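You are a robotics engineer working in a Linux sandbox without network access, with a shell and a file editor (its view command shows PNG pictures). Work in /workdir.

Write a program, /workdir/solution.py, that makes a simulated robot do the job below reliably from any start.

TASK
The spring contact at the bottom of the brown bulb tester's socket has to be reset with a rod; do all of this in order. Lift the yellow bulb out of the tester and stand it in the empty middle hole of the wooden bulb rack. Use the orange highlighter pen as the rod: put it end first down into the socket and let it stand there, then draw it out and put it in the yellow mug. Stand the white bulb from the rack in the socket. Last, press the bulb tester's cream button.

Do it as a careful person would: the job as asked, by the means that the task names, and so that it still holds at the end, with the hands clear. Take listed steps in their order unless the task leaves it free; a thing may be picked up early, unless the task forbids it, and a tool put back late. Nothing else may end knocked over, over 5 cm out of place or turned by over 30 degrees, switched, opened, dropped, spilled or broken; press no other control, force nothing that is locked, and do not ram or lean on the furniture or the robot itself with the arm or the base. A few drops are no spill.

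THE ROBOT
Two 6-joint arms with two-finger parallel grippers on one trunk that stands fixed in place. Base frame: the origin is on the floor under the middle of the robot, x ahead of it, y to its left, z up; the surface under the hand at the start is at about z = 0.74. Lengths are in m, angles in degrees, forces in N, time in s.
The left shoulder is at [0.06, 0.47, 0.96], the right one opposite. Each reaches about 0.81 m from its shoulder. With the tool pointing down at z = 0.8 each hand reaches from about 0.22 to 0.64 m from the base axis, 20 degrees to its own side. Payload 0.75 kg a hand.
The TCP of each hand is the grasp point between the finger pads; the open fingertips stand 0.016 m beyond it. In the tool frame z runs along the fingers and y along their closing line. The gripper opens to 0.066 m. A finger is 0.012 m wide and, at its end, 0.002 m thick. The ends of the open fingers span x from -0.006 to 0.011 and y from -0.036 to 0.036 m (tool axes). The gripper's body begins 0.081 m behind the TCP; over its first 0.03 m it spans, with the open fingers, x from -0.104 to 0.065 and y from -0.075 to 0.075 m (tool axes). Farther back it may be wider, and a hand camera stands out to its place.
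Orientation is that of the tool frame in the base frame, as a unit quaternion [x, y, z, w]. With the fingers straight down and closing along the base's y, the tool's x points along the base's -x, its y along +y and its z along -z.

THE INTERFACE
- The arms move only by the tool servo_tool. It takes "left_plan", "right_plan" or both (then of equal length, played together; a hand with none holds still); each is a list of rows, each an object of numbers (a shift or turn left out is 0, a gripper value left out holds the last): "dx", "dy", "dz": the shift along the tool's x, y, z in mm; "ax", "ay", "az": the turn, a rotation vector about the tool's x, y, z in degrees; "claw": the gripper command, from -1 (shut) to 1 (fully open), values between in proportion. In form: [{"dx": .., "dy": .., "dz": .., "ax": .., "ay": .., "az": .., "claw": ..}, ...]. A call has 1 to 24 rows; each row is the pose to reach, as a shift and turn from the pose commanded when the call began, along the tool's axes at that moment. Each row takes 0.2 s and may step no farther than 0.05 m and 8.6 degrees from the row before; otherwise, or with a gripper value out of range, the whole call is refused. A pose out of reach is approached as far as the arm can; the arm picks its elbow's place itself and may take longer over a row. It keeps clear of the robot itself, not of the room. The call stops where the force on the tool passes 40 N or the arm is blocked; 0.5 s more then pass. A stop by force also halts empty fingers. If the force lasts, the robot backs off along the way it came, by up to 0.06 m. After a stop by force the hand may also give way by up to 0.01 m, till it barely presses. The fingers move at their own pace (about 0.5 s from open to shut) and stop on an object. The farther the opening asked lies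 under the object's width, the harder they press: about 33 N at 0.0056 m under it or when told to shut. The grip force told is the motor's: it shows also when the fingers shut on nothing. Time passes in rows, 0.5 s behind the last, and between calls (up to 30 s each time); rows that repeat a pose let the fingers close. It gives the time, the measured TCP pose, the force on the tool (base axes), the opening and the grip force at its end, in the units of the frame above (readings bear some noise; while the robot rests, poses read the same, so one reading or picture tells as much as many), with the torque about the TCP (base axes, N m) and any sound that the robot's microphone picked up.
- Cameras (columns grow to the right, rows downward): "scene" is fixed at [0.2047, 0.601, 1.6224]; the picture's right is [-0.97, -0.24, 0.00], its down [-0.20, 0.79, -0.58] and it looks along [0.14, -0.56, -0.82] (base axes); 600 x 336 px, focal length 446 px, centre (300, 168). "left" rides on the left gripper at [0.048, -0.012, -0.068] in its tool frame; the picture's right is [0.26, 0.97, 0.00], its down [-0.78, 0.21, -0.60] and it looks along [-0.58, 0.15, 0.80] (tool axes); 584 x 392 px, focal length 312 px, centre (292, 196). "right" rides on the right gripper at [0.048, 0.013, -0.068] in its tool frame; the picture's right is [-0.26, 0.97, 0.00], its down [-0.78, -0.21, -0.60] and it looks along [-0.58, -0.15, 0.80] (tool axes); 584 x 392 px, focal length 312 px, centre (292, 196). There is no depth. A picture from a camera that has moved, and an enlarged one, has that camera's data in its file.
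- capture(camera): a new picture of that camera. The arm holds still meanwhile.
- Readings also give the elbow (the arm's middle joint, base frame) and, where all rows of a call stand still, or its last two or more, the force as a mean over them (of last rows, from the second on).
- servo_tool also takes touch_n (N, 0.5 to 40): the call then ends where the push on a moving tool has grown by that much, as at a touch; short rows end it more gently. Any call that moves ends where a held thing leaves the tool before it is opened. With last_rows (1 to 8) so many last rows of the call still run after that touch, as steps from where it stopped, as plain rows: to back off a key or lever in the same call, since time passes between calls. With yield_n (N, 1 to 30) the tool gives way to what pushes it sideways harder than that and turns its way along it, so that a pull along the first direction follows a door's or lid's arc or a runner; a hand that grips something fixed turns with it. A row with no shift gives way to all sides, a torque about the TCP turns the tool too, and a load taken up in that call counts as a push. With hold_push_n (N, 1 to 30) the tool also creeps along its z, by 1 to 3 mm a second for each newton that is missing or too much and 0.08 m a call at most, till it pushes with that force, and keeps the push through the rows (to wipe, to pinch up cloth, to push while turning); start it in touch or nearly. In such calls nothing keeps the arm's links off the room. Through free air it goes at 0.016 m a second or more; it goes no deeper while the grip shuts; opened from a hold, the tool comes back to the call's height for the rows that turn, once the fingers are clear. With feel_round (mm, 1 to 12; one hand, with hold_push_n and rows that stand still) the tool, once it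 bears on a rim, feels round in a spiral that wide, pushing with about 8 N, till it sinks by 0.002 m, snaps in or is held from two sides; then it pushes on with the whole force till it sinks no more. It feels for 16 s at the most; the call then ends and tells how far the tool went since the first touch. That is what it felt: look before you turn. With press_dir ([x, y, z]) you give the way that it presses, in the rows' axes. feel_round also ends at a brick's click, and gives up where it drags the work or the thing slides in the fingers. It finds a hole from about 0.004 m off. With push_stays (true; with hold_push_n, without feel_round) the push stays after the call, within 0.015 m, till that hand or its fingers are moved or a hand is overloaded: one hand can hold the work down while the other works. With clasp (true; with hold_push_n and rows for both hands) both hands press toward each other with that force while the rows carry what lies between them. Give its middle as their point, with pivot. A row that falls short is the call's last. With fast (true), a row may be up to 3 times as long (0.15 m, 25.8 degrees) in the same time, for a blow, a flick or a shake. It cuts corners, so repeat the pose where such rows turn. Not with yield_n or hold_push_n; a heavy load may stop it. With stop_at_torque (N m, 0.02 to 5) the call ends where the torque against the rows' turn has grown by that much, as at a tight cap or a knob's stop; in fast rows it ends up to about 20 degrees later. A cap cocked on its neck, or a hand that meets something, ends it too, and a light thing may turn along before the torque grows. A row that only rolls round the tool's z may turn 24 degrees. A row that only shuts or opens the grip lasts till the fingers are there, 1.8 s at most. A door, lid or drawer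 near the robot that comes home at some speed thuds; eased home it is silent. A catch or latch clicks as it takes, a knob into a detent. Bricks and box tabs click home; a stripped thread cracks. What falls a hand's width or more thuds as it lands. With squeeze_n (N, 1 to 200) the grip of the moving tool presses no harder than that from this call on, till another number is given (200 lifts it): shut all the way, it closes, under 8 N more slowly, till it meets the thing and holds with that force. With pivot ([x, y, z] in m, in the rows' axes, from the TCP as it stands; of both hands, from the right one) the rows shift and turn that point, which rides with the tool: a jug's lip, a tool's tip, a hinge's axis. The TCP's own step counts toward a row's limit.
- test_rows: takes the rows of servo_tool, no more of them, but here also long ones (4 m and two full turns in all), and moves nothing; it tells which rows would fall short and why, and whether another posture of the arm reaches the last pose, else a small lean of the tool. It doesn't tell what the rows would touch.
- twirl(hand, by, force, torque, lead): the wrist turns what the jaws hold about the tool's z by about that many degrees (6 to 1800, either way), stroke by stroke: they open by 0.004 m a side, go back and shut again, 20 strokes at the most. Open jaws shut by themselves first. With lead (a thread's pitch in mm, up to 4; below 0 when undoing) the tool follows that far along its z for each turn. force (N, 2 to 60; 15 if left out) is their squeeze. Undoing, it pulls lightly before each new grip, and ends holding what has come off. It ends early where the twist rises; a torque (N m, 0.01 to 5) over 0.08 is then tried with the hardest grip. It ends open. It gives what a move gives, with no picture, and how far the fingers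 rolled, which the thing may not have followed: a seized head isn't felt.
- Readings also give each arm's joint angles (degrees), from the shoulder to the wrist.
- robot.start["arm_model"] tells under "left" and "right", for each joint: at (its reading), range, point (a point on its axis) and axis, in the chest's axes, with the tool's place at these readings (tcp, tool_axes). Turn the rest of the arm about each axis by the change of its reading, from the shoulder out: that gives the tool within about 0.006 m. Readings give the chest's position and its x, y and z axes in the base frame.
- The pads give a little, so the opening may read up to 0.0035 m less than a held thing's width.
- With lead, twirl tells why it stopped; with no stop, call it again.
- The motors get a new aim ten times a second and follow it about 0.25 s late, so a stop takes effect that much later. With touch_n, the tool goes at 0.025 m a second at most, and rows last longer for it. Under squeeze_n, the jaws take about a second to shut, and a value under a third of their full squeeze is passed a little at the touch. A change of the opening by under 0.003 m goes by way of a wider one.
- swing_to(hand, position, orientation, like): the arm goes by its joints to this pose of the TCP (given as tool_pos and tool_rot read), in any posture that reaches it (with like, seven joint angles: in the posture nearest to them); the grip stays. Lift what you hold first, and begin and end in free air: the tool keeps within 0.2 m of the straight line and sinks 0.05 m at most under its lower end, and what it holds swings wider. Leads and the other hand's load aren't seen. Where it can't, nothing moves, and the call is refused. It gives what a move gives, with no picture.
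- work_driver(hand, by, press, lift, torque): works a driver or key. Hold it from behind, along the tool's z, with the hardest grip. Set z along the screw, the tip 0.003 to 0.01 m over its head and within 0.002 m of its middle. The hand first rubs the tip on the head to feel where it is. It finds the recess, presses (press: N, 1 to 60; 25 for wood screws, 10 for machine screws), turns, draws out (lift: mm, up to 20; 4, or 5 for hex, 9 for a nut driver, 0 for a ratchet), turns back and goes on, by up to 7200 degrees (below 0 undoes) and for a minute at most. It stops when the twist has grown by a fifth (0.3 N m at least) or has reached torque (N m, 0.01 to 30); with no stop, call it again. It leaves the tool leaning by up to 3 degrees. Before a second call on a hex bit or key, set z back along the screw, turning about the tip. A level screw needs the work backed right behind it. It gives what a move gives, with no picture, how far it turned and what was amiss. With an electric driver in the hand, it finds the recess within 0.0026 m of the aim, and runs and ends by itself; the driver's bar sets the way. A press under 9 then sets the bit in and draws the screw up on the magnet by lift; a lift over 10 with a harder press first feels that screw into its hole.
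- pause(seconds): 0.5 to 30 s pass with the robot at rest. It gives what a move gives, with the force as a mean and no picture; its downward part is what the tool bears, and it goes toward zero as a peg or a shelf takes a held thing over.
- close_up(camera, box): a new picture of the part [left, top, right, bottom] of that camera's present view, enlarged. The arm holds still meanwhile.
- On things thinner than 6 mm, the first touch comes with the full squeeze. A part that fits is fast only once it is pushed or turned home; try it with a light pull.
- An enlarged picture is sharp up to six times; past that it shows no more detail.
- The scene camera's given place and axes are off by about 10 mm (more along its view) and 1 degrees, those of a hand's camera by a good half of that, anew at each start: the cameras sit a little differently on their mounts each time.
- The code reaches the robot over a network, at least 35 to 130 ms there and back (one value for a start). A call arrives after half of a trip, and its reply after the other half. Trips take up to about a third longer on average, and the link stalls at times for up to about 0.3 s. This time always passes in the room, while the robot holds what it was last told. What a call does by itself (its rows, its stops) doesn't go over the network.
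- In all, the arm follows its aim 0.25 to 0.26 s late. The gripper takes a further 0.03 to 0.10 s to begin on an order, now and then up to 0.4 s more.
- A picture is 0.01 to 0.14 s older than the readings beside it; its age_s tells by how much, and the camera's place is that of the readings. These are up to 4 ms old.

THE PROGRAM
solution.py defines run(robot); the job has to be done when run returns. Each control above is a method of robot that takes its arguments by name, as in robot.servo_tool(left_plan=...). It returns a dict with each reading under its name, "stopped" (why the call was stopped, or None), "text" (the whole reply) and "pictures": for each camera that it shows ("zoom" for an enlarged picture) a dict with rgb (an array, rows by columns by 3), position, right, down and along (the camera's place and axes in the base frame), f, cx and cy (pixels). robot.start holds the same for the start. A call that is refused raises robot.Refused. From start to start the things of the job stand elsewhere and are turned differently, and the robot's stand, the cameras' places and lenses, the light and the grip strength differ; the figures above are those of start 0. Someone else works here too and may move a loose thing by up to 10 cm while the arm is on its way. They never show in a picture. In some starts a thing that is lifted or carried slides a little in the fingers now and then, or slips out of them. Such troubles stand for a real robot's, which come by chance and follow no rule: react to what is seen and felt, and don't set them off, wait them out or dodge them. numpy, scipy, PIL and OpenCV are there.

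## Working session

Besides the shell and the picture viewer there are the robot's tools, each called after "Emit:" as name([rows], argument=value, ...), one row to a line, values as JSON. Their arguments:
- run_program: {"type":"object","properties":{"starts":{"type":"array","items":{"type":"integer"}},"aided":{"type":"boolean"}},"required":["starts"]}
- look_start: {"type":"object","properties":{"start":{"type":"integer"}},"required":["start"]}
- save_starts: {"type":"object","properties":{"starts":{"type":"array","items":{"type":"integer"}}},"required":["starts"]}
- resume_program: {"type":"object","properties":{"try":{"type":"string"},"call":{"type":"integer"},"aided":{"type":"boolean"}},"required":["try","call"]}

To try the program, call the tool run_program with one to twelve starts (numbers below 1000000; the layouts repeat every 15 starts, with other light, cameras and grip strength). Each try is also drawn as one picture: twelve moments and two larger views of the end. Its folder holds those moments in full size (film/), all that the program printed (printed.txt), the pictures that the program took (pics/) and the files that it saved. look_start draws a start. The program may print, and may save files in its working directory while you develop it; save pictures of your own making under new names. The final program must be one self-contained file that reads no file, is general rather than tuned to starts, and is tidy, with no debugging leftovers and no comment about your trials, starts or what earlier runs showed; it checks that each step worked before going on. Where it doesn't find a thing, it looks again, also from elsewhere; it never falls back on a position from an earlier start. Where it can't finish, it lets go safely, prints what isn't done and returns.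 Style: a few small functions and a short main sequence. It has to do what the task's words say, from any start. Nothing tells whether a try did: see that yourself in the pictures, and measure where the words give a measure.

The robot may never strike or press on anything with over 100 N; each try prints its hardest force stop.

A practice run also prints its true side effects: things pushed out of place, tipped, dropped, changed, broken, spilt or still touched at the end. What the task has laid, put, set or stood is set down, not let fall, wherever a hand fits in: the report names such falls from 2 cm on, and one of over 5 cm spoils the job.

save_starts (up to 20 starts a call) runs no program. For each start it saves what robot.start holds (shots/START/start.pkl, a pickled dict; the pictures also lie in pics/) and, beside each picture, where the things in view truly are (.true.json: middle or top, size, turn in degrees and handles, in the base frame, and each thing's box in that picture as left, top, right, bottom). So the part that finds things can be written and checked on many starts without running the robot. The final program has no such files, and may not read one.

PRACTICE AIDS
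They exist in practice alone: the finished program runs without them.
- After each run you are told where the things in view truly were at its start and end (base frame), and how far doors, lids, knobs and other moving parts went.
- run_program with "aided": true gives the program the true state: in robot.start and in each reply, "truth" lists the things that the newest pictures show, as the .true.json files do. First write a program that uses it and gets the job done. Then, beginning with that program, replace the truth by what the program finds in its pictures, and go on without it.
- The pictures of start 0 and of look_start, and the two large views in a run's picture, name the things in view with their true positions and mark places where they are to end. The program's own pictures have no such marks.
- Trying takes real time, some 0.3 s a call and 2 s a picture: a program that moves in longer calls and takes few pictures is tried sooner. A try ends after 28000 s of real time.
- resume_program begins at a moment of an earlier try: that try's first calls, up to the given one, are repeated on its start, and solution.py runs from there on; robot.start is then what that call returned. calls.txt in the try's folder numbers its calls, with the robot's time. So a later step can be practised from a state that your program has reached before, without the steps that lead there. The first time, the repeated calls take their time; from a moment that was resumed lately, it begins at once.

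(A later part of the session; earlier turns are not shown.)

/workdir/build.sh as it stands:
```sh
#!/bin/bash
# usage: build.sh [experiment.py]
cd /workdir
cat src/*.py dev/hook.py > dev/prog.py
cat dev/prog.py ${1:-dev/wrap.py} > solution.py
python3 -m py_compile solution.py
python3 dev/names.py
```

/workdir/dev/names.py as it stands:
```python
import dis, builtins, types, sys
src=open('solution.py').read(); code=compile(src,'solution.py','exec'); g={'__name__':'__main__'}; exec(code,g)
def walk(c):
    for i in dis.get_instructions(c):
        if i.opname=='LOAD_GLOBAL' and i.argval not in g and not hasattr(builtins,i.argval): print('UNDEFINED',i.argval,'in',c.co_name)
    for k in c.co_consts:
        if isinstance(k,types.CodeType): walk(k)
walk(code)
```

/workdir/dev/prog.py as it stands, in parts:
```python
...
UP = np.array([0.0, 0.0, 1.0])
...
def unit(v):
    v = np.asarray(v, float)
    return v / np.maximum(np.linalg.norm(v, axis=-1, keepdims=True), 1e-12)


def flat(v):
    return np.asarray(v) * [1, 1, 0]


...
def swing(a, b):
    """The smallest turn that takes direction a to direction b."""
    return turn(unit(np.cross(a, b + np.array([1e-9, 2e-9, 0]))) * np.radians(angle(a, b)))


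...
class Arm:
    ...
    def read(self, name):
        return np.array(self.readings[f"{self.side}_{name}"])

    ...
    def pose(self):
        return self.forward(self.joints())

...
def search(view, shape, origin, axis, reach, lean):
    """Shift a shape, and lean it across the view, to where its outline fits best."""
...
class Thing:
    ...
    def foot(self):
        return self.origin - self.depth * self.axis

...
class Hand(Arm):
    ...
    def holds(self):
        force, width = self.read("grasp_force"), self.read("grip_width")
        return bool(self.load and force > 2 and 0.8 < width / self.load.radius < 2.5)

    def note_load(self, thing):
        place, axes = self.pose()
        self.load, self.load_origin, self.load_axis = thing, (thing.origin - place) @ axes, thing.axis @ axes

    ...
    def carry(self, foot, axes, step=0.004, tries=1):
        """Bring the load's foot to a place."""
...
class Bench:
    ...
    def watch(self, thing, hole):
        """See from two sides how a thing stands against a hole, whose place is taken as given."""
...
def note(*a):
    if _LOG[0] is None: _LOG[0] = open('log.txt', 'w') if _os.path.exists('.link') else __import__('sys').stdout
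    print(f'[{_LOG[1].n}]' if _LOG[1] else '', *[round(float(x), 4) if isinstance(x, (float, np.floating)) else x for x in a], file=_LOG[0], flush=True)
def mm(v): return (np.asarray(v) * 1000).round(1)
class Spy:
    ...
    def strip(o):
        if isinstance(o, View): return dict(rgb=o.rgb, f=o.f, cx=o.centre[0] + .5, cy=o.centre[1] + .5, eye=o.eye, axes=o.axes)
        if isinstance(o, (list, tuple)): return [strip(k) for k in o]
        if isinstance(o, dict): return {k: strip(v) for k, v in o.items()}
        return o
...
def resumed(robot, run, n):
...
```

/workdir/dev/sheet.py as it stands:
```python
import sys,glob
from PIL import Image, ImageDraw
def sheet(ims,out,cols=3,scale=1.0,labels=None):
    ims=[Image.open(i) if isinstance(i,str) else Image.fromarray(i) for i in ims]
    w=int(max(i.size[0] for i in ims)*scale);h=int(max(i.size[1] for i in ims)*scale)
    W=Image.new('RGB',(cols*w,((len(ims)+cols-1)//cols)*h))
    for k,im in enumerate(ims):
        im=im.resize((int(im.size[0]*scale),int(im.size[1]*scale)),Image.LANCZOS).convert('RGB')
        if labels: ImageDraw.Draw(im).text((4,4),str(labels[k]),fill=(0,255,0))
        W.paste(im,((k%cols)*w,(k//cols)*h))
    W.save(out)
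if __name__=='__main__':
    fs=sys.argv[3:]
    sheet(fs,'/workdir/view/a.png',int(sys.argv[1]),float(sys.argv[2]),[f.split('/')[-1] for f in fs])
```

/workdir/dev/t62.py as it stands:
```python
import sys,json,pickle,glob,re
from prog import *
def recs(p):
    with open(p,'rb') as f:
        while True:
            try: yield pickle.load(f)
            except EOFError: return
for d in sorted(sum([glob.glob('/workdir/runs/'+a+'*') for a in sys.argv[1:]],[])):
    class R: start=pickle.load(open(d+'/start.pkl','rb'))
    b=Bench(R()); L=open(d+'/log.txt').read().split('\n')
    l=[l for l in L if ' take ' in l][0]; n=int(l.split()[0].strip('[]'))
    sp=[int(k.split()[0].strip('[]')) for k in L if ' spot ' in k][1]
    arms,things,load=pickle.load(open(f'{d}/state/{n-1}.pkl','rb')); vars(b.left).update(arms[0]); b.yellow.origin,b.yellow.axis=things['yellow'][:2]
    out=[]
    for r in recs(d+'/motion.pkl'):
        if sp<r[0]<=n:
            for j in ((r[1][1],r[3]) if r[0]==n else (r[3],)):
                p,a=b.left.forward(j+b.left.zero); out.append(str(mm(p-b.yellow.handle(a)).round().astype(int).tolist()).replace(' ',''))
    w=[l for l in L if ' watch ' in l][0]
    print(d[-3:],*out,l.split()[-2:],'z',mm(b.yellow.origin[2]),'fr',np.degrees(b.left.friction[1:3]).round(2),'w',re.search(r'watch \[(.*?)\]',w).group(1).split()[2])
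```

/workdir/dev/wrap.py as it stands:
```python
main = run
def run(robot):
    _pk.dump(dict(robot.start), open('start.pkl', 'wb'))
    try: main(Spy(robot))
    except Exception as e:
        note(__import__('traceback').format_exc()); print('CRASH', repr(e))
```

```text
truly, at the start (base frame, m): yellow light bulb middle [0.68, 0.15, 0.849], turned -90.0 degrees; bulb rack middle cup top [0.5, -0.05, 0.75], turned -90.0 degrees; highlighter middle [0.387, 0.032, 0.748], turned 106.0 degrees; bulb tester socket top [0.68, 0.15, 0.795], turned -90.0 degrees; mug middle [0.257, 0.198, 0.787], turned 149.0 degrees; white light bulb middle [0.5, 0.025, 0.804], turned -90.0 degrees; bulb tester test button middle [0.62, 0.11, 0.793], slid to -0.0 (shut 0.0, open 0.003); battery tester test button middle [0.487, 0.372, 0.771], slid to -0.0 (shut 0.0, open 0.003); D battery middle [0.485, 0.225, 0.759], turned -90.0 degrees; rechargeable AA battery middle [0.475, 0.295, 0.751], turned -90.0 degrees; rechargeable AA battery middle [0.498, 0.295, 0.751], turned -90.0 degrees; battery tester plus contact middle [0.543, 0.367, 0.78], slid to -0.0 (shut 0.0, open 0.001); rechargeable AA battery middle [0.521, 0.295, 0.751], turned -90.0 degrees; blue light bulb middle [0.5, -0.125, 0.804], turned -90.0 degrees; C battery middle [0.535, 0.225, 0.756], turned -90.0 degrees; battery tray middle [0.51, 0.215, 0.75], turned -90.0 degrees
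truly, at the end (base frame, m): yellow light bulb middle [0.5, -0.048, 0.804], turned -109.0 degrees; bulb rack middle cup top [0.5, -0.048, 0.75], turned -90.0 degrees; highlighter middle [0.271, 0.189, 0.808], turned -132.0 degrees; bulb tester socket top [0.68, 0.15, 0.795], turned -90.0 degrees; mug middle [0.257, 0.198, 0.787], turned 149.0 degrees; white light bulb middle [0.68, 0.15, 0.849], turned -53.0 degrees; bulb tester test button middle [0.62, 0.11, 0.793], slid to -0.0 (shut 0.0, open 0.003); blue light bulb middle [0.501, -0.123, 0.804], turned -90.0 degrees; bulb rack middle [0.5, -0.048, 0.753], turned -90.0 degrees; teal nine volt battery middle [0.485, 0.145, 0.752], turned -90.0 degrees; video tape middle [0.505, -0.395, 0.777], turned -93.0 degrees; AA battery middle [0.52, 0.145, 0.751], turned -90.0 degrees; video tape middle [0.505, -0.395, 0.752], turned -88.0 degrees; D battery middle [0.485, 0.225, 0.759], turned -90.0 degrees; AA battery middle [0.542, 0.145, 0.751], turned -90.0 degrees; bulk tape eraser erase button middle [0.572, -0.435, 0.778], slid to -0.0 (shut 0.0, open 0.003)
truly, parts that move: bulb tester test button slides from 0 (shut) to 3 (open) mm: -0 at the start, -0 to 3 on the way, -0 at the end; battery tester test button slides from 0 (shut) to 3 (open) mm: -0 at the start, -0 to -0 on the way, -0 at the end; battery tester plus contact slides from 0 (shut) to 1 (open) mm: -0 at the start, -0 to -0 on the way, -0 at the end; battery tester sliding contact slides from 0 (shut) to 20 (open) mm: 0 at the start, 0 to 0 on the way, 0 at the end; tape rewinder lid turns from 0 (shut) to 100 (open) degrees: -0 at the start, -0 to -0 on the way, -0 at the end; battery charger start button slides from 0 (shut) to 3 (open) mm: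 -0 at the start, -0 to -0 on the way, -0 at the end; battery charger lid turns from 0 (shut) to 100 (open) degrees: -0 at the start, -0 to -0 on the way, -0 at the end; computer tower disc tray slides from 0 (shut) to 140 (open) mm: 0 at the start, 0 to 0 on the way, 0 at the end

start 179: the program ran to its end; ended at 714 s after 380 calls; force stops 0; side effects: none; picture: runs/040_start179/film.png
truly, at the start (base frame, m): yellow light bulb middle [0.68, 0.15, 0.849], turned -90.0 degrees; bulb rack middle cup top [0.5, -0.05, 0.75], turned -90.0 degrees; highlighter middle [0.314, -0.023, 0.748], turned 135.0 degrees; bulb tester socket top [0.68, 0.15, 0.795], turned -90.0 degrees; mug middle [0.271, 0.176, 0.787], turned -86.0 degrees; white light bulb middle [0.5, 0.025, 0.804], turned -90.0 degrees; bulb tester test button middle [0.62, 0.11, 0.793], slid to -0.0 (shut 0.0, open 0.003); blue light bulb middle [0.5, -0.125, 0.804], turned -90.0 degrees; D battery middle [0.485, 0.225, 0.759], turned -90.0 degrees; rechargeable AA battery middle [0.475, 0.295, 0.751], turned -90.0 degrees; battery tester test button middle [0.487, 0.372, 0.771], slid to -0.0 (shut 0.0, open 0.003); rechargeable AA battery middle [0.498, 0.295, 0.751], turned -90.0 degrees; teal nine volt battery middle [0.485, 0.145, 0.752], turned -90.0 degrees; battery tray middle [0.51, 0.215, 0.75], turned -90.0 degrees; rechargeable AA battery middle [0.521, 0.295, 0.751], turned -90.0 degrees; C battery middle [0.535, 0.225, 0.756], turned -90.0 degrees
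truly, at the end (base frame, m): yellow light bulb middle [0.5, -0.051, 0.804], turned -112.0 degrees; highlighter middle [0.27, 0.194, 0.808], turned -144.0 degrees; bulb tester socket top [0.68, 0.15, 0.795], turned -90.0 degrees; mug middle [0.271, 0.176, 0.787], turned -86.0 degrees; white light bulb middle [0.68, 0.149, 0.849], turned -53.0 degrees; bulb tester test button middle [0.62, 0.11, 0.793], slid to -0.0 (shut 0.0, open 0.003); blue light bulb middle [0.5, -0.126, 0.804], turned -90.0 degrees; bulb rack middle [0.5, -0.051, 0.753], turned -90.0 degrees; teal nine volt battery middle [0.485, 0.145, 0.752], turned -90.0 degrees; video tape middle [0.505, -0.395, 0.777], turned -93.0 degrees; AA battery middle [0.52, 0.145, 0.751], turned -90.0 degrees; video tape middle [0.505, -0.395, 0.752], turned -88.0 degrees; D battery middle [0.485, 0.225, 0.759], turned -90.0 degrees; AA battery middle [0.542, 0.145, 0.751], turned -90.0 degrees; battery tray middle [0.51, 0.215, 0.75], turned -90.0 degrees; bulk tape eraser erase button middle [0.572, -0.435, 0.778], slid to -0.0 (shut 0.0, open 0.003)
truly, parts that move: bulb tester test button slides from 0 (shut) to 3 (open) mm: -0 at the start, -0 to 3 on the way, -0 at the end; battery tester test button slides from 0 (shut) to 3 (open) mm: -0 at the start, -0 to -0 on the way, -0 at the end; battery tester plus contact slides from 0 (shut) to 1 (open) mm: -0 at the start, -0 to -0 on the way, -0 at the end; battery tester sliding contact slides from 0 (shut) to 20 (open) mm: 0 at the start, 0 to 0 on the way, 0 at the end; tape rewinder lid turns from 0 (shut) to 100 (open) degrees: -0 at the start, -0 to -0 on the way, -0 at the end; battery charger start button slides from 0 (shut) to 3 (open) mm: -0 at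 the start, -0 to -0 on the way, -0 at the end; bulk tape eraser erase button slides from 0 (shut) to 3 (open) mm: -0 at the start, -0 to -0 on the way, -0 at the end; battery charger lid turns from 0 (shut) to 100 (open) degrees: -0 at the start, -0 to -0 on the way, -0 at the end
```

```bash
cd /workdir; python3 dev/ev.py 040; cd dev; python3 t62.py 040; python3 t61.py 040
```

```text
159 cal0.88/0.6 |75y11.0 t w11 w33 w7 w-2 w-16 w-17 ok |164h12.5 t RELAY178lef |199h4.7 t w25 w4 w-21 w-23 ok |264h3.9 t w10 w30 w4 ok |315w3.6 t w11 w24 w2 w-23 w-23 ok p2.5
168 cal0.86/0.3 |73y10.2 t w10 w34 w7 w-16 w-17 ok |147h6.6 t w27 w4 w-23 w-23 ok |204h3.8 t w12 w29 w5 ok |255w3.3 t w13 w27 w5 w-22 w-24 ok p2.5
169 cal0.74/0.4 |75y10.0 t w7 w30 w5 w-16 w-17 ok |147h6.7 t w22 w4 w-23 w-23 ok |201h3.9 t w11 w26 w7 ok |252w3.5 t w12 w26 w1 w-23 w-23 ok p2.5
170 cal0.72/0.3 |75y8.5 t w2 w30 w6 w-16 w-17 ok |149h6.2 t w28 w3 w-22 w-22 ok |207h3.4 t w11 w30 w6 ok |255w3.0 t w11 w25 w3 w-23 w-23 ok p2.5
171 cal0.75/1.0 |77y7.3 t w11 w30 w6 w-17 w-15 ok |146h7.6 t RELAY160lef |180h3.8 t w34 w5 w-22 w-23 ok |238h3.3 t w10 w30 w4 ok |292w2.9 t w13 w29 w4 w-23 w-23 ok p2.5
173 cal0.94/0.2 |75y10.4 t w10 w30 w5 low129y0.31 w-15 w-17 ok |151h4.9 low160h0.29 |174h6.2 t w32 w6 w-22 w-22 w-23 ok |240h3.9 t w15 w29 w4 ok |294w3.4 t w12 w30 w5 w-23 w-23 ok p2.5
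174 cal0.84/0.6 |75y11.2 t w7 w28 w7 w-2 w-3 w-2 w-4 w0 low184y0.3 w-13 w-17 ok |206h12.0 t RELAY220lef |241h5.1 t w21 w4 w-23 w-23 ok |299h4.0 t w8 w25 w6 ok |350w3.7 t low370w0.32 w12 w20 w2 w-24 w-24 ok p2.5
175 cal0.82/0.2 |75y12.0 t w8 w31 w8 w-16 w-17 ok |147h5.0 t w28 w2 w-22 w-22 ok |209h4.1 t w15 w26 w4 ok |259w3.5 t w15 w24 w4 w-24 w-24 ok p2.5
176 cal0.79/0.4 |75y9.7 t w6 w34 w4 w-15 w-17 ok |147h3.6 t w30 w3 w-22 w-22 w-22 w-21 w-22 w-22 ok |243h3.8 t w12 w31 w5 ok |295w3.2 t w14 w27 w6 w-23 w-23 ok p2.5
177 cal0.76/0.3 |75y10.9 t w10 w34 w7 w-15 w-17 ok |148h4.2 t w20 w3 w-22 w-21 w-22 ok |217h4.0 t w9 w28 w6 ok |269w3.7 t w13 w24 w5 w-23 w-23 ok p2.5
178 cal0.79/0.5 |75y10.2 t w10 w30 w8 w-15 w-17 ok |148h8.9 t RELAY162lef |186h4.1 t w28 w4 w-23 w-23 ok |239h3.8 t w10 w28 w4 ok |289w3.3 t w15 w29 w7 w-23 w-23 ok p2.5
179 cal0.78/0.6 |75y10.1 t w10 w29 w5 w-15 w-16 ok |154h8.6 t RELAY168rig |188h4.2 t w25 w3 w-22 w-22 ok |245h3.7 t w12 w28 w5 ok |298w3.3 t w14 w22 w4 w-23 w-24 ok p2.5
159 [1,-2,-1] [1,0,-7] [-1,-1,0] [-1,-1,0] [-1,-1,0] ['54.4', '33.0'] z 873.9 fr [1.19 0.28] w 10.6
168 [-1,-2,-5] [-1,0,-3] [0,-1,-1] [0,-1,-1] [0,0,0] ['54.5', '33.1'] z 871.8 fr [1.19 0.27] w 9.6
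169 [-1,-2,-9] [-1,0,0] [-1,0,0] [-1,-1,2] ['54.2', '25.1'] z 874.7 fr [1.19 0.28] w 7.
170 [0,0,-1] [0,0,-1] [0,0,0] ['53.9', '33.2'] z 872.2 fr [1.17 0.3 ] w 2.
171 [1,2,-2] [0,1,-4] [0,1,-1] [0,1,-1] [0,0,-1] ['54.1', '19.5'] z 870.9 fr [1.2 0.3] w 10.8
173 [0,-1,-4] [-1,0,-3] [0,-2,1] [0,-2,1] [0,-1,1] ['54.4', '32.7'] z 871.0 fr [1.2  0.29] w 10.
174 [1,-2,0] [1,-2,0] [1,-2,0] ['53.7', '21.6'] z 873.9 fr [1.18 0.28] w 7.4
175 [-1,1,-4] [-1,0,-3] [0,0,3] [1,1,4] [1,1,4] [2,0,4] ['56.2', '32.9'] z 873.9 fr [1.19 0.28] w 7.5
176 [1,0,0] [1,0,0] [1,-1,-1] ['53.9', '22.2'] z 868.7 fr [1.18 0.27] w 6.2
177 [0,1,-3] [0,1,-4] [-1,-1,0] [-1,-1,0] [-1,-1,0] ['54.1', '32.5'] z 874.7 fr [1.19 0.25] w 10.4
178 [0,1,-4] [0,0,-2] [0,0,-2] [0,0,-3] ['54.1', '32.8'] z 871.8 fr [1.18 0.31] w 9.9
179 [0,-1,-3] [0,-1,-2] [-1,1,-1] [-1,1,-1] [-1,1,0] ['54.6', '33.0'] z 875.0 fr [1.19 0.3 ] w 10.2
159 [3,-1,-7] [0,-2,-7] [0,-2,-7] [0,-2,-9] tilt 40 white [-63. -26. -44.] gap 14.8 short 3.9 w -15.6
168 [3,0,-8] [4,-2,-8] [5,-2,-10] tilt 36 white [-60. -20. -44.] gap 15.3 short 3.4 w -16.
169 [2,-1,-6] [0,-3,-6] [1,-3,-7] tilt 35 white [-64. -25. -40.] gap 18.8 short 3. w -16.
170 [3,0,-8] [2,-2,-9] [3,0,-10] tilt 36 white [-56. -26. -48.] gap 11.5 short 3.1 w -15.7
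171 [4,0,-9] [7,2,-8] [7,2,-9] tilt 32 white [-56. -18. -43.] gap 14.0 short 3.3 w -16.7
173 [2,-1,-8] [3,0,-8] [3,0,-8] tilt 40 white [-59. -26. -42.] gap 15.1 short 2.7 w -14.8
174 [2,-1,-9] [-1,-3,-8] [1,-3,-10] [0,-2,-10] [-2,-2,-12] [-2,-1,-12] [-4,-1,-14] [-4,0,-12] tilt 42 white [-65. -28. -48.] gap 11.6 short 1.6 w -13.4
175 [0,3,-6] [-2,-2,-3] [-1,-2,-4] tilt 41 white [-64. -29. -37.] gap 20.9 short 4.2 w -16.4
176 [3,0,-10] [4,-1,-11] [4,-1,-11] tilt 37 white [-59. -24. -44.] gap 15.5 short 2.1 w -14.6
177 [3,-1,-8] [1,-2,-10] [2,-3,-12] tilt 39 white [-59. -30. -49.] gap 10.4 short 3.7 w -15.3
178 [4,0,-10] [3,-2,-10] [5,-2,-13] tilt 40 white [-58. -22. -49.] gap 10.2 short 4.4 w -15.3
179 [4,0,-7] [4,-2,-3] [4,0,-3] tilt 39 white [-58. -19. -41.] gap 15.7 short 3.3 w -15.4
```

```bash
cd /workdir; ./lg 040_start174 100 195 "TEXT|spot y" | sed 's/spot rack.s middle hole 1/hole/; s/ True None//' | paste -sd' ' | sed 's/\[[0-9]*\] //g' | sed 's/watch/\nwatch/g'; python3 dev/sheet.py 4 0.62 $(ls runs/040_start174/shown/*yellow[01].png | sed -n 7,18p)
```

```text
hole [-1.9 1.3 2.7] 0.0 0.68 hole [-1.8 -1.8 3.6] 0.0 0.69 
watch [6.3 1.9 27.7] 2.314 53.7 carry [-0.6 1.1 -2.3] hole [-0.4 -1.2 2.3] 0.0 0.58 hole [-2.5 0.8 2.6] 0.0 0.52 
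watch [0.8 0.1 6.6] 0.659 53.7 carry [0.5 0.9 -4.5] carry [1.6 -1.1 6.9] hole [0.3 1.1 2.] 0.0 0.54 hole [0.4 -2.3 2.6] 0.0 0.54 
watch [0.5 -0.5 -2.1] 0.510 53.7 carry [-0.6 0.7 -2.6] carry [2. -2.2 6.9] hole [0.9 -3.5 3.] 0.0 0.52 hole [2.4 -0.6 2.2] 0.0 0.51 
watch [-0.2 -0.5 -2.8] 0.727 53.6 carry [0.2 1.1 -0.6] carry [1.3 -0.6 7.1] hole [3. -1.1 1.6] 0.0 0.53 hole [2.8 -3.2 2.8] 0.0 0.57 
watch [0.7 -0.6 -1.7] 0.777 53.6 carry [-0.5 -0.3 -1.6] carry [1.3 -1.9 5.1] hole [8.9 -6.5 -0.8] 0.0 0.52 hole [4.9 -2.7 1.8] 0.0 0.53 
watch [-0.4 0.1 -4.] 0.821 53.6 carry [0.4 -0. 0.9] carry [1.4 -1.1 8.6] hole [2.8 -2.3 2.2] 0.0 0.55 hole [2.7 -4.5 3.1] 0.0 0.57 
watch [2.2 -1.4 -0.5] 1.059 53.6 carry [-0.7 0.1 -1.6] carry [-0.7 0.1 -0.1] carry [-0.1 -0.6 1.6] hole [8. -4.4 -0.5] 0.0 0.48 hole [3.9 -1.4 1.1] 0.0 0.48 
watch [-2. -1.3 -13.4] 1.145 53.6 width 0.066 hole [3.7 -1.3 1.5] 0.0 0.49
```

View /workdir/view/a.png

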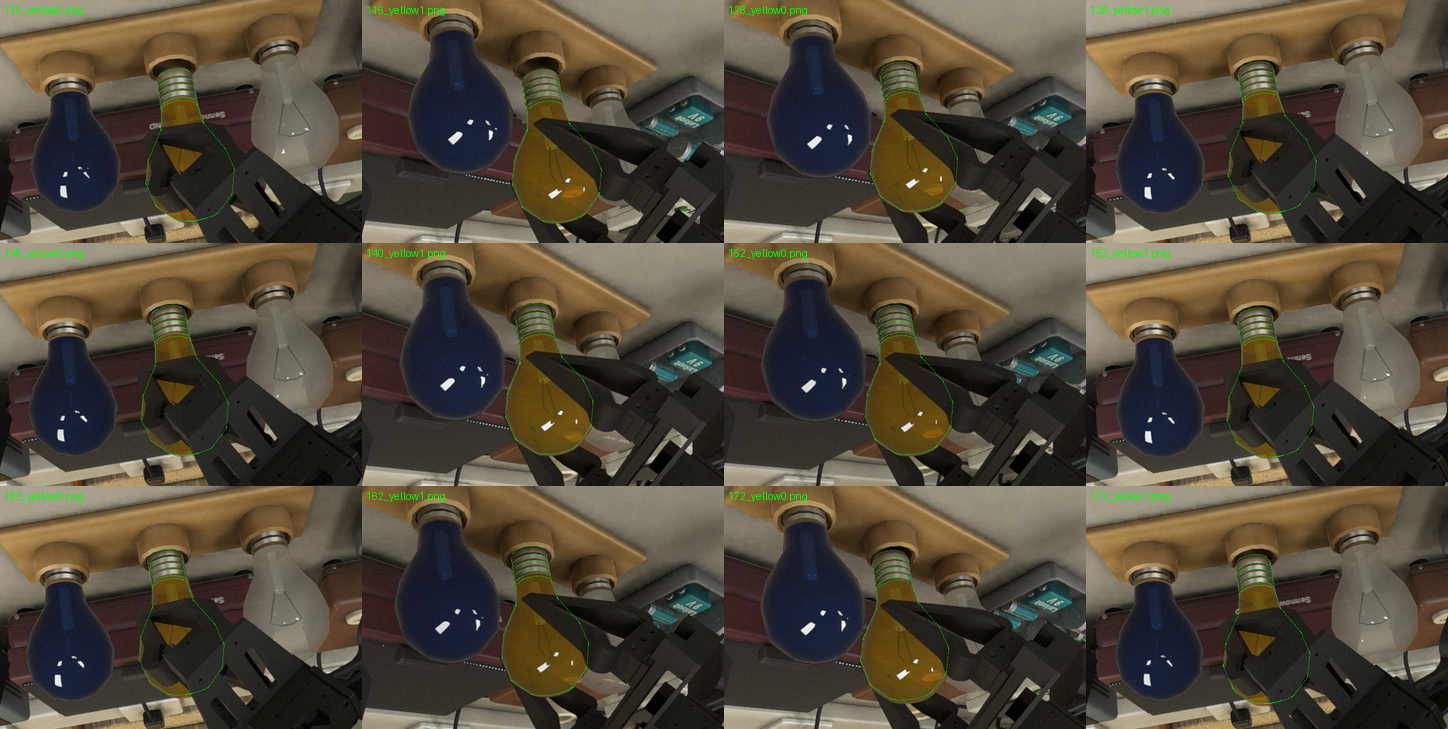

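```bash
cd /workdir; cat > dev/t64.py <<'E'
import sys,glob,re,numpy as np
np.set_printoptions(precision=1,suppress=True)
J=[];I=[]
for d in sorted(sum([glob.glob('/workdir/runs/'+a+'*') for a in sys.argv[1:]],[])):
    L=open(d+'/log.txt').read().split(' GRIP ')[1].split('\n'); ev=[]
    for l in L:
        m=re.search(r'\] +(watch|carry) \[(.*?)\]',l)
        if m:
            v=np.array(m.group(2).split(),float); r=np.array([.65,-.76]); ev.append((m.group(1),np.r_[v[:2]@r,v[:2]@[.76,.65],v[2]]))
    w=[i for i,e in enumerate(ev) if e[0]=='watch']
    for a,b in zip(w[2:],w[3:]):
        if -4<ev[a][1][2]<14:
            c=[e[1] for e in ev[a+1:b]]
            if ev[b][1][2]>-5: J.append(np.r_[c[-2],c[-1],ev[b][1]]); print(d[-3:],ev[a][1],*c,ev[b][1])
            elif len(c)==3: I.append(np.r_[c[0],c[1],ev[b][1]])
print(len(J),np.mean(J,0),np.std(J,0)); print(len(I),np.mean(I,0),np.std(I,0))
print(np.sort(np.array(I)[:,3])); print(np.sort(np.array(I)[:,6]))
E
python3 dev/t64.py 023 024 025 035 037 040
```

```text
Traceback (most recent call last):
  File "/workdir/dev/t64.py", line 5, in <module>
    L=open(d+'/log.txt').read().split(' GRIP ')[1].split('\n'); ev=[]
      ~~~~~~~~~~~~~~~~~~~~~~~~~~~~~~~~~~~~~~~~~^^^
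IndexError: list index out of range
```

```bash
cd /workdir; python3 dev/t64.py 023_start11[35-9] 023_start120 024 025 035 037 040
```

```text
124 [0.9 0.8 9.9] [ 0.8  0.1 -0.7] [ 1.9 -0.3  6.7] [ 0.2  0.1 -3.1]
134 [0.3 1.7 4.6] [-0.1  0.5 -0.8] [2.8 0.2 6.3] [-0.4 -0.2 -3.7]
137 [-0.2  0.3  6.7] [-0.2  0.3  2.7] [1.8 0.8 5.5] [-0.4 -0.9 -3.6]
143 [2.4 0.8 5.5] [1.6 1.8 0.2] [1.2 0.3 5.5] [ 1.2 -0.4 -2.9]
153 [ 0.6 -1.   8. ] [-0.5  0.5 -0. ] [ 2.6 -0.1  6.5] [ 0.3 -0.1 -3. ]
153 [ 0.3 -0.1 -3. ] [-0.7 -0.2 -2.8] [0.6 0.3 5.6] [ 0.6  0.1 -2.9]
159 [ 1.6 -0.2  6.9] [0.1 0.2 0.4] [ 2.8 -0.4  6.3] [ 1.3  1.1 -2.1]
174 [0.4 0.7 6.6] [-0.4  1.  -4.5] [1.9 0.5 6.9] [ 0.7  0.1 -2.1]
174 [ 0.7  0.1 -2.1] [-0.9 -0.  -2.6] [3.  0.1 6.9] [ 0.2 -0.5 -2.8]
174 [ 0.2 -0.5 -2.8] [-0.7  0.9 -0.6] [1.3 0.6 7.1] [ 0.9  0.1 -1.7]
174 [ 0.9  0.1 -1.7] [-0.1 -0.6 -1.6] [ 2.3 -0.2  5.1] [-0.3 -0.2 -4. ]
11 [-0.1  0.4 -0.9  2.   0.2  6.2  0.4 -0.1 -2.9] [0.7 0.6 1.8 0.7 0.4 0.7 0.6 0.5 0.7]
46 [ -0.2   0.2   0.2   0.3   0.3   0.8  -0.   -0.1 -14.9] [0.7 0.4 1.6 1.  0.6 1.6 0.4 0.8 1.4]
[-2.4 -2.1 -1.4 -1.1 -1.1 -0.8 -0.7 -0.5 -0.5 -0.3 -0.3 -0.2 -0.2  0.
  0.1  0.1  0.1  0.1  0.1  0.2  0.2  0.3  0.3  0.3  0.3  0.3  0.4  0.4
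  0.4  0.6  0.6  0.6  0.6  0.8  0.8  0.8  1.1  1.1  1.1  1.1  1.1  1.5
  1.5  1.8  2.   2.9]
[-0.8 -0.6 -0.6 -0.6 -0.5 -0.5 -0.5 -0.5 -0.4 -0.3 -0.3 -0.3 -0.3 -0.3
 -0.3 -0.3 -0.2 -0.2 -0.2 -0.2 -0.2 -0.1 -0.  -0.   0.   0.   0.   0.
  0.1  0.1  0.1  0.1  0.2  0.2  0.2  0.2  0.2  0.2  0.3  0.3  0.4  0.4
  0.6  0.6  0.6  1.1]
```

```bash
cd /workdir; for r in 040_start174 040_start159 035_start153 024_start124; do grep " watch " runs/$r/log.txt | sed -n 2p | cut -c1-60; done; cat > dev/e62.py <<'E'
def run(robot):
    s = _os.getcwd().split('start')[1]
    r = {'174': '040', '159': '040', '153': '035', '124': '024'}[s] + '_start' + s
    n = int([l for l in open(f'/workdir/runs/{r}/log.txt') if ' watch ' in l][1].split()[0].strip('[]'))
    robot, b = resumed(robot, r, n); arm = b.left; thing, hole = b.yellow, b.cup
    axes = arm.pose()[1]; out = unit(flat(hole.origin - arm.shoulder))
    for k, bias in enumerate([-.0016, -.0008, 0] * 8):
        arm.note_load(thing); axes = swing(axes @ arm.load_axis, UP) @ axes
        arm.carry(hole.origin + .012 * UP, axes); arm.carry(hole.origin + .004 * UP, axes, tries=4)
        if not (arm.holds() and b.watch(thing, hole)): break
        e0 = mm(thing.foot() - hole.origin)
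        arm.note_load(thing); axes = swing(axes @ arm.load_axis, UP) @ axes
        arm.carry(hole.origin + bias * out + 0.004 * UP, axes, tries=4); e1 = mm(thing.foot() - hole.origin)
        arm.carry(hole.origin + bias * out * .5 - 0.009 * UP, axes, step=0.001); e2 = mm(thing.foot() - hole.origin)
        note('R', bias * 1000, 'JAM' if e2[2] > -4 else 'in', e0, e1, e2)
E
./build.sh dev/e62.py
```

```text
[105] watch [ 6.3  1.9 27.7] 2.3141 True None 53.7
[107] watch [ 6.3  2.7 33.3] 2.8195 True None 54.4
[105] watch [ 3.4 -1.  32.2] 1.4825 True None 54.5
[103] watch [ 1.8  0.8 32.8] 2.5265 True None 52.0
```

Emit:
resume_program(try="040_start174", call=105)

```text
start 174: the program ran to its end; ended at 748 s after 325 calls; force stops 0; side effects: dead bulb is still touched; picture: runs/041_start174/film.png
truly, at the start (base frame, m): yellow light bulb middle [0.68, 0.15, 0.849], turned -90.0 degrees; bulb rack middle cup top [0.5, -0.05, 0.75], turned -90.0 degrees; highlighter middle [0.284, 0.067, 0.748], turned -180.0 degrees; bulb tester socket top [0.68, 0.15, 0.795], turned -90.0 degrees; mug middle [0.331, 0.19, 0.787], turned 92.0 degrees; white light bulb middle [0.5, 0.025, 0.804], turned -90.0 degrees; bulb tester test button middle [0.62, 0.11, 0.793], slid to -0.0 (shut 0.0, open 0.003); blue light bulb middle [0.5, -0.125, 0.804], turned -90.0 degrees; bulb rack middle [0.5, -0.05, 0.753], turned -90.0 degrees; D battery middle [0.485, 0.225, 0.759], turned -90.0 degrees; rechargeable AA battery middle [0.475, 0.295, 0.751], turned -90.0 degrees; teal nine volt battery middle [0.485, 0.145, 0.752], turned -90.0 degrees; rechargeable AA battery middle [0.498, 0.295, 0.751], turned -90.0 degrees; battery tester test button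 middle [0.487, 0.372, 0.771], slid to -0.0 (shut 0.0, open 0.003); battery tray middle [0.51, 0.215, 0.75], turned -90.0 degrees; C battery middle [0.535, 0.225, 0.756], turned -90.0 degrees
truly, at the end (base frame, m): yellow light bulb middle [0.502, -0.045, 0.811], turned -107.0 degrees; bulb rack middle cup top [0.502, -0.046, 0.75], turned -90.0 degrees; highlighter middle [0.284, 0.067, 0.748], turned -180.0 degrees; bulb tester socket top [0.68, 0.15, 0.795], turned -90.0 degrees; mug middle [0.331, 0.19, 0.787], turned 92.0 degrees; white light bulb middle [0.502, 0.029, 0.804], turned -90.0 degrees; bulb tester test button middle [0.62, 0.11, 0.793], slid to -0.0 (shut 0.0, open 0.003); blue light bulb middle [0.501, -0.121, 0.804], turned -90.0 degrees; bulb rack middle [0.502, -0.046, 0.753], turned -90.0 degrees; tape rewinder lid middle [0.654, -0.09, 0.811], turned to -0.0 degrees (shut 0.0, open 100.0); tape rewinder middle [0.655, -0.09, 0.774], turned -90.0 degrees; AA battery middle [0.52, 0.145, 0.751], turned -90.0 degrees; teal nine volt battery middle [0.485, 0.145, 0.752], turned -90.0 degrees; AA battery middle [0.542, 0.145, 0.751], turned -90.0 degrees; bulb tester middle [0.66, 0.15, 0.778], turned -90.0 degrees; battery tray middle [0.51, 0.215, 0.75], turned -90.0 degrees
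truly, parts that move: bulb tester test button slides from 0 (shut) to 3 (open) mm: -0 at the start, -0 to -0 on the way, -0 at the end; battery tester test button slides from 0 (shut) to 3 (open) mm: -0 at the start, -0 to -0 on the way, -0 at the end; battery tester plus contact slides from 0 (shut) to 1 (open) mm: -0 at the start, -0 to -0 on the way, -0 at the end; battery tester sliding contact slides from 0 (shut) to 20 (open) mm: 0 at the start, 0 to 0 on the way, 0 at the end; tape rewinder lid turns from 0 (shut) to 100 (open) degrees: -0 at the start, -0 to -0 on the way, -0 at the end; battery charger start button slides from 0 (shut) to 3 (open) mm: -0 at the start, -0 to -0 on the way, -0 at the end; smoke alarm battery door turns from 0 (shut) to 100 (open) degrees: -0 at the start, -0 to -0 on the way, -0 at the end; battery charger lid turns from 0 (shut) to 100 (open) degrees: -0 at the start, -0 to -0 on the way, -0 at the end
```

Emit:
resume_program(try="040_start159", call=107)

```text
start 159: the program ran to its end; ended at 767 s after 330 calls; force stops 0; side effects: dead bulb is still touched; picture: runs/042_start159/film.png
truly, at the start (base frame, m): yellow light bulb middle [0.68, 0.15, 0.849], turned -90.0 degrees; bulb rack middle cup top [0.5, -0.05, 0.75], turned -90.0 degrees; highlighter middle [0.284, 0.067, 0.748], turned -180.0 degrees; bulb tester socket top [0.68, 0.15, 0.795], turned -90.0 degrees; mug middle [0.331, 0.19, 0.787], turned 92.0 degrees; white light bulb middle [0.5, 0.025, 0.804], turned -90.0 degrees; bulb tester test button middle [0.62, 0.11, 0.793], slid to -0.0 (shut 0.0, open 0.003); blue light bulb middle [0.5, -0.125, 0.804], turned -90.0 degrees; bulb rack middle [0.5, -0.05, 0.753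], turned -90.0 degrees; D battery middle [0.485, 0.225, 0.759], turned -90.0 degrees; battery tester test button middle [0.487, 0.372, 0.771], slid to -0.0 (shut 0.0, open 0.003); rechargeable AA battery middle [0.475, 0.295, 0.751], turned -90.0 degrees; rechargeable AA battery middle [0.498, 0.295, 0.751], turned -90.0 degrees; tape rewinder lid middle [0.654, -0.09, 0.811], turned to -0.0 degrees (shut 0.0, open 100.0); battery tester plus contact middle [0.543, 0.367, 0.78], slid to -0.0 (shut 0.0, open 0.001); teal nine volt battery middle [0.485, 0.145, 0.752], turned -90.0 degrees
truly, at the end (base frame, m): yellow light bulb middle [0.489, -0.041, 0.808], turned -111.0 degrees; bulb rack middle cup top [0.489, -0.04, 0.75], turned -90.0 degrees; highlighter middle [0.284, 0.067, 0.748], turned -180.0 degrees; bulb tester socket top [0.68, 0.15, 0.795], turned -90.0 degrees; mug middle [0.331, 0.19, 0.787], turned 92.0 degrees; white light bulb middle [0.489, 0.035, 0.804], turned -90.0 degrees; bulb tester test button middle [0.62, 0.11, 0.793], slid to -0.0 (shut 0.0, open 0.003); blue light bulb middle [0.489, -0.115, 0.804], turned -90.0 degrees; bulb rack middle [0.489, -0.04, 0.753], turned -90.0 degrees; tape rewinder lid middle [0.654, -0.09, 0.811], turned to -0.0 degrees (shut 0.0, open 100.0); tape rewinder middle [0.655, -0.09, 0.774], turned -90.0 degrees; teal nine volt battery middle [0.485, 0.145, 0.752], turned -90.0 degrees; AA battery middle [0.52, 0.145, 0.751], turned -90.0 degrees; AA battery middle [0.542, 0.145, 0.751], turned -90.0 degrees; bulb tester middle [0.66, 0.15, 0.778], turned -90.0 degrees; battery tray middle [0.51, 0.215, 0.75], turned -90.0 degrees
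truly, parts that move: bulb tester test button slides from 0 (shut) to 3 (open) mm: -0 at the start, -0 to -0 on the way, -0 at the end; battery tester test button slides from 0 (shut) to 3 (open) mm: -0 at the start, -0 to -0 on the way, -0 at the end; tape rewinder lid turns from 0 (shut) to 100 (open) degrees: -0 at the start, -0 to -0 on the way, -0 at the end; battery tester plus contact slides from 0 (shut) to 1 (open) mm: -0 at the start, -0 to -0 on the way, -0 at the end; battery tester sliding contact slides from 0 (shut) to 20 (open) mm: 0 at the start, 0 to 0 on the way, 0 at the end; battery charger start button slides from 0 (shut) to 3 (open) mm: -0 at the start, -0 to -0 on the way, -0 at the end; battery charger lid turns from 0 (shut) to 100 (open) degrees: -0 at the start, -0 to -0 on the way, -0 at the end
```

```bash
cd /workdir; for r in 041 042; do for b in -1.6 -0.8 0; do echo $r $b $(grep -h "\] R $b " runs/${r}_*/log.txt | awk '{print $4}'); done; done
```

```text
041 -1.6 in in in JAM JAM in in in
041 -0.8 JAM JAM in in in in in in
041 0 in in JAM in in in in in
042 -1.6 JAM in in in JAM JAM in in
042 -0.8 JAM in JAM in in in in in
042 0 in in in in JAM in in in
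```

```bash
cd /workdir; cat src/*.py > solution.py; python3 -m py_compile solution.py; python3 dev/names.py; awk 'length>120' solution.py; wc -l solution.py; grep -nE "open\(|pickle|truth|print\(|note\(|import " solution.py; cp solution.py old/final_043.py; md5sum solution.py
```

```text
990 solution.py
6:from contextlib import suppress
7:from dataclasses import dataclass, field, replace
8:from functools import cached_property
9:from itertools import combinations, product
10:from operator import itemgetter
12:import cv2
13:import numpy as np
14:from scipy.spatial.transform import Rotation
987:            print(f"Not done, as {trouble}:", "; ".join(name for name, *_ in steps[number:]))
e8ec28d32bca3fa988779ebb068cfd1d  solution.py
```

Emit:
run_program(starts=[180,181,182,183,184,185,186,188,189,190,193,194])

```text
start 180: the program ran to its end; ended at 757 s after 416 calls; force stops 0; side effects: none; picture: runs/043_start180/film.png
truly, at the start (base frame, m): yellow light bulb middle [0.68, 0.15, 0.849], turned -90.0 degrees; bulb rack middle cup top [0.5, -0.05, 0.75], turned -90.0 degrees; highlighter middle [0.31, -0.07, 0.748], turned -174.0 degrees; bulb tester socket top [0.68, 0.15, 0.795], turned -90.0 degrees; mug middle [0.261, 0.264, 0.787], turned 36.0 degrees; white light bulb middle [0.5, 0.025, 0.804], turned -90.0 degrees; bulb tester test button middle [0.62, 0.11, 0.793], slid to -0.0 (shut 0.0, open 0.003); blue light bulb middle [0.5, -0.125, 0.804], turned -90.0 degrees; bulb rack middle [0.5, -0.05, 0.753], turned -90.0 degrees; tape rewinder lid middle [0.654, -0.09, 0.811], turned to -0.0 degrees (shut 0.0, open 100.0); D battery middle [0.485, 0.225, 0.759], turned -90.0 degrees; teal nine volt battery middle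 [0.485, 0.145, 0.752], turned -90.0 degrees; rechargeable AA battery middle [0.475, 0.295, 0.751], turned -90.0 degrees; AA battery middle [0.52, 0.145, 0.751], turned -90.0 degrees; tape rewinder middle [0.655, -0.09, 0.774], turned -90.0 degrees; battery tray middle [0.51, 0.215, 0.75], turned -90.0 degrees
truly, at the end (base frame, m): yellow light bulb middle [0.5, -0.052, 0.804], turned -118.0 degrees; bulb rack middle cup top [0.5, -0.052, 0.75], turned -90.0 degrees; highlighter middle [0.248, 0.253, 0.808], turned -99.0 degrees; bulb tester socket top [0.68, 0.15, 0.795], turned -90.0 degrees; mug middle [0.261, 0.264, 0.787], turned 36.0 degrees; white light bulb middle [0.681, 0.15, 0.849], turned -36.0 degrees; bulb tester test button middle [0.62, 0.11, 0.793], slid to -0.0 (shut 0.0, open 0.003); blue light bulb middle [0.501, -0.127, 0.804], turned -90.0 degrees; bulb rack middle [0.5, -0.052, 0.753], turned -90.0 degrees; teal nine volt battery middle [0.485, 0.145, 0.752], turned -90.0 degrees; smoke alarm battery door middle [0.301, -0.55, 0.777], turned to -0.0 degrees (shut 0.0, open 100.0); video tape middle [0.505, -0.395, 0.777], turned -93.0 degrees; AA battery middle [0.52, 0.145, 0.751], turned -90.0 degrees; smoke alarm middle [0.3, -0.55, 0.756], turned -90.0 degrees; video tape middle [0.505, -0.395, 0.752], turned -88.0 degrees; D battery middle [0.485, 0.225, 0.759], turned -90.0 degrees
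truly, parts that move: bulb tester test button slides from 0 (shut) to 3 (open) mm: -0 at the start, -0 to 3 on the way, -0 at the end; tape rewinder lid turns from 0 (shut) to 100 (open) degrees: -0 at the start, -0 to -0 on the way, -0 at the end; battery tester test button slides from 0 (shut) to 3 (open) mm: -0 at the start, -0 to -0 on the way, -0 at the end; battery tester plus contact slides from 0 (shut) to 1 (open) mm: -0 at the start, -0 to -0 on the way, -0 at the end; battery tester sliding contact slides from 0 (shut) to 20 (open) mm: 0 at the start, 0 to 0 on the way, 0 at the end; battery charger start button slides from 0 (shut) to 3 (open) mm: -0 at the start, -0 to -0 on the way, -0 at the end; smoke alarm battery door turns from 0 (shut) to 100 (open) degrees: -0 at the start, -0 to -0 on the way, -0 at the end; battery charger lid turns from 0 (shut) to 100 (open) degrees: -0 at the start, -0 to -0 on the way, -0 at the end

start 181: the program ran to its end; ended at 741 s after 381 calls; force stops 0; side effects: none; picture: runs/043_start181/film.png
truly, at the start (base frame, m): yellow light bulb middle [0.68, 0.15, 0.849], turned -90.0 degrees; bulb rack middle cup top [0.5, -0.05, 0.75], turned -90.0 degrees; highlighter middle [0.299, -0.061, 0.748], turned 165.0 degrees; bulb tester socket top [0.68, 0.15, 0.795], turned -90.0 degrees; mug middle [0.285, 0.157, 0.787], turned 98.0 degrees; white light bulb middle [0.5, 0.025, 0.804], turned -90.0 degrees; bulb tester test button middle [0.62, 0.11, 0.793], slid to -0.0 (shut 0.0, open 0.003); blue light bulb middle [0.5, -0.125, 0.804], turned -90.0 degrees; D battery middle [0.485, 0.225, 0.759], turned -90.0 degrees; teal nine volt battery middle [0.485, 0.145, 0.752], turned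 -90.0 degrees; bulb rack middle [0.5, -0.05, 0.753], turned -90.0 degrees; rechargeable AA battery middle [0.475, 0.295, 0.751], turned -90.0 degrees; AA battery middle [0.52, 0.145, 0.751], turned -90.0 degrees; battery tray middle [0.51, 0.215, 0.75], turned -90.0 degrees; C battery middle [0.535, 0.225, 0.756], turned -90.0 degrees; rechargeable AA battery middle [0.498, 0.295, 0.751], turned -90.0 degrees
truly, at the end (base frame, m): yellow light bulb middle [0.501, -0.051, 0.804], turned -116.0 degrees; bulb rack middle cup top [0.501, -0.051, 0.75], turned -90.0 degrees; highlighter middle [0.286, 0.139, 0.808], turned 22.0 degrees; bulb tester socket top [0.68, 0.15, 0.795], turned -90.0 degrees; mug middle [0.285, 0.157, 0.787], turned 98.0 degrees; white light bulb middle [0.68, 0.149, 0.849], turned -21.0 degrees; bulb tester test button middle [0.62, 0.11, 0.793], slid to -0.0 (shut 0.0, open 0.003); blue light bulb middle [0.501, -0.126, 0.804], turned -90.0 degrees; bulb rack middle [0.501, -0.051, 0.753], turned -90.0 degrees; smoke alarm battery door middle [0.301, -0.55, 0.777], turned to -0.0 degrees (shut 0.0, open 100.0); teal nine volt battery middle [0.485, 0.145, 0.752], turned -90.0 degrees; video tape middle [0.505, -0.395, 0.777], turned -93.0 degrees; smoke alarm middle [0.3, -0.55, 0.756], turned -90.0 degrees; AA battery middle [0.52, 0.145, 0.751], turned -90.0 degrees; video tape middle [0.505, -0.395, 0.752], turned -88.0 degrees; D battery middle [0.485, 0.225, 0.759], turned -90.0 degrees
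truly, parts that move: bulb tester test button slides from 0 (shut) to 3 (open) mm: -0 at the start, -0 to 3 on the way, -0 at the end; battery tester test button slides from 0 (shut) to 3 (open) mm: -0 at the start, -0 to -0 on the way, -0 at the end; battery tester plus contact slides from 0 (shut) to 1 (open) mm: -0 at the start, -0 to -0 on the way, -0 at the end; battery tester sliding contact slides from 0 (shut) to 20 (open) mm: 0 at the start, 0 to 0 on the way, 0 at the end; tape rewinder lid turns from 0 (shut) to 100 (open) degrees: -0 at the start, -0 to -0 on the way, -0 at the end; battery charger start button slides from 0 (shut) to 3 (open) mm: -0 at the start, -0 to -0 on the way, -0 at the end; smoke alarm battery door turns from 0 (shut) to 100 (open) degrees: -0 at the start, -0 to -0 on the way, -0 at the end; battery charger lid turns from 0 (shut) to 100 (open) degrees: -0 at the start, -0 to -0 on the way, -0 at the end

start 182: the program ran to its end; ended at 638 s after 336 calls; force stops 0; side effects: none; picture: runs/043_start182/film.png
truly, at the start (base frame, m): yellow light bulb middle [0.68, 0.15, 0.849], turned -90.0 degrees; bulb rack middle cup top [0.5, -0.05, 0.75], turned -90.0 degrees; highlighter middle [0.332, 0.061, 0.748], turned 155.0 degrees; bulb tester socket top [0.68, 0.15, 0.795], turned -90.0 degrees; mug middle [0.298, 0.221, 0.787], turned -56.0 degrees; white light bulb middle [0.5, 0.025, 0.804], turned -90.0 degrees; bulb tester test button middle [0.62, 0.11, 0.793], slid to -0.0 (shut 0.0, open 0.003); blue light bulb middle [0.5, -0.125, 0.804], turned -90.0 degrees; bulb rack middle [0.5, -0.05, 0.753], turned -90.0 degrees; D battery middle [0.485, 0.225, 0.759], turned -90.0 degrees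; rechargeable AA battery middle [0.475, 0.295, 0.751], turned -90.0 degrees; teal nine volt battery middle [0.485, 0.145, 0.752], turned -90.0 degrees; battery tester test button middle [0.487, 0.372, 0.771], slid to -0.0 (shut 0.0, open 0.003); rechargeable AA battery middle [0.498, 0.295, 0.751], turned -90.0 degrees; battery tray middle [0.51, 0.215, 0.75], turned -90.0 degrees; C battery middle [0.535, 0.225, 0.756], turned -90.0 degrees
truly, at the end (base frame, m): yellow light bulb middle [0.501, -0.05, 0.804], turned -111.0 degrees; bulb rack middle cup top [0.501, -0.05, 0.75], turned -90.0 degrees; highlighter middle [0.288, 0.235, 0.808], turned -131.0 degrees; bulb tester socket top [0.68, 0.15, 0.795], turned -90.0 degrees; mug middle [0.298, 0.221, 0.787], turned -56.0 degrees; white light bulb middle [0.68, 0.149, 0.849], turned -30.0 degrees; bulb tester test button middle [0.62, 0.11, 0.793], slid to -0.0 (shut 0.0, open 0.003); blue light bulb middle [0.501, -0.125, 0.804], turned -90.0 degrees; bulb rack middle [0.501, -0.05, 0.753], turned -90.0 degrees; teal nine volt battery middle [0.485, 0.145, 0.752], turned -90.0 degrees; smoke alarm battery door middle [0.301, -0.55, 0.777], turned to -0.0 degrees (shut 0.0, open 100.0); video tape middle [0.505, -0.395, 0.777], turned -93.0 degrees; AA battery middle [0.52, 0.145, 0.751], turned -90.0 degrees; smoke alarm middle [0.3, -0.55, 0.756], turned -90.0 degrees; D battery middle [0.485, 0.225, 0.759], turned -90.0 degrees; video tape middle [0.505, -0.395, 0.752], turned -88.0 degrees
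truly, parts that move: bulb tester test button slides from 0 (shut) to 3 (open) mm: -0 at the start, -0 to 3 on the way, -0 at the end; battery tester test button slides from 0 (shut) to 3 (open) mm: -0 at the start, -0 to -0 on the way, -0 at the end; battery tester plus contact slides from 0 (shut) to 1 (open) mm: -0 at the start, -0 to -0 on the way, -0 at the end; battery tester sliding contact slides from 0 (shut) to 20 (open) mm: 0 at the start, 0 to 0 on the way, 0 at the end; tape rewinder lid turns from 0 (shut) to 100 (open) degrees: -0 at the start, -0 to -0 on the way, -0 at the end; battery charger start button slides from 0 (shut) to 3 (open) mm: -0 at the start, -0 to -0 on the way, -0 at the end; smoke alarm battery door turns from 0 (shut) to 100 (open) degrees: -0 at the start, -0 to -0 on the way, -0 at the end; battery charger lid turns from 0 (shut) to 100 (open) degrees: -0 at the start, -0 to -0 on the way, -0 at the end

start 183: the program ran to its end; ended at 641 s after 334 calls; force stops 0; side effects: none; picture: runs/043_start183/film.png
truly, at the start (base frame, m): yellow light bulb middle [0.68, 0.15, 0.849], turned -90.0 degrees; bulb rack middle cup top [0.5, -0.05, 0.75], turned -90.0 degrees; highlighter middle [0.323, -0.084, 0.748], turned -179.0 degrees; bulb tester socket top [0.68, 0.15, 0.795], turned -90.0 degrees; mug middle [0.23, 0.282, 0.787], turned 108.0 degrees; white light bulb middle [0.5, 0.025, 0.804], turned -90.0 degrees; bulb tester test button middle [0.62, 0.11, 0.793], slid to -0.0 (shut 0.0, open 0.003); blue light bulb middle [0.5, -0.125, 0.804], turned -90.0 degrees; bulb rack middle [0.5, -0.05, 0.753], turned -90.0 degrees; D battery middle [0.485, 0.225, 0.759], turned -90.0 degrees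; teal nine volt battery middle [0.485, 0.145, 0.752], turned -90.0 degrees; tape rewinder lid middle [0.654, -0.09, 0.811], turned to -0.0 degrees (shut 0.0, open 100.0); rechargeable AA battery middle [0.475, 0.295, 0.751], turned -90.0 degrees; battery tester test button middle [0.487, 0.372, 0.771], slid to -0.0 (shut 0.0, open 0.003); AA battery middle [0.52, 0.145, 0.751], turned -90.0 degrees; rechargeable AA battery middle [0.498, 0.295, 0.751], turned -90.0 degrees
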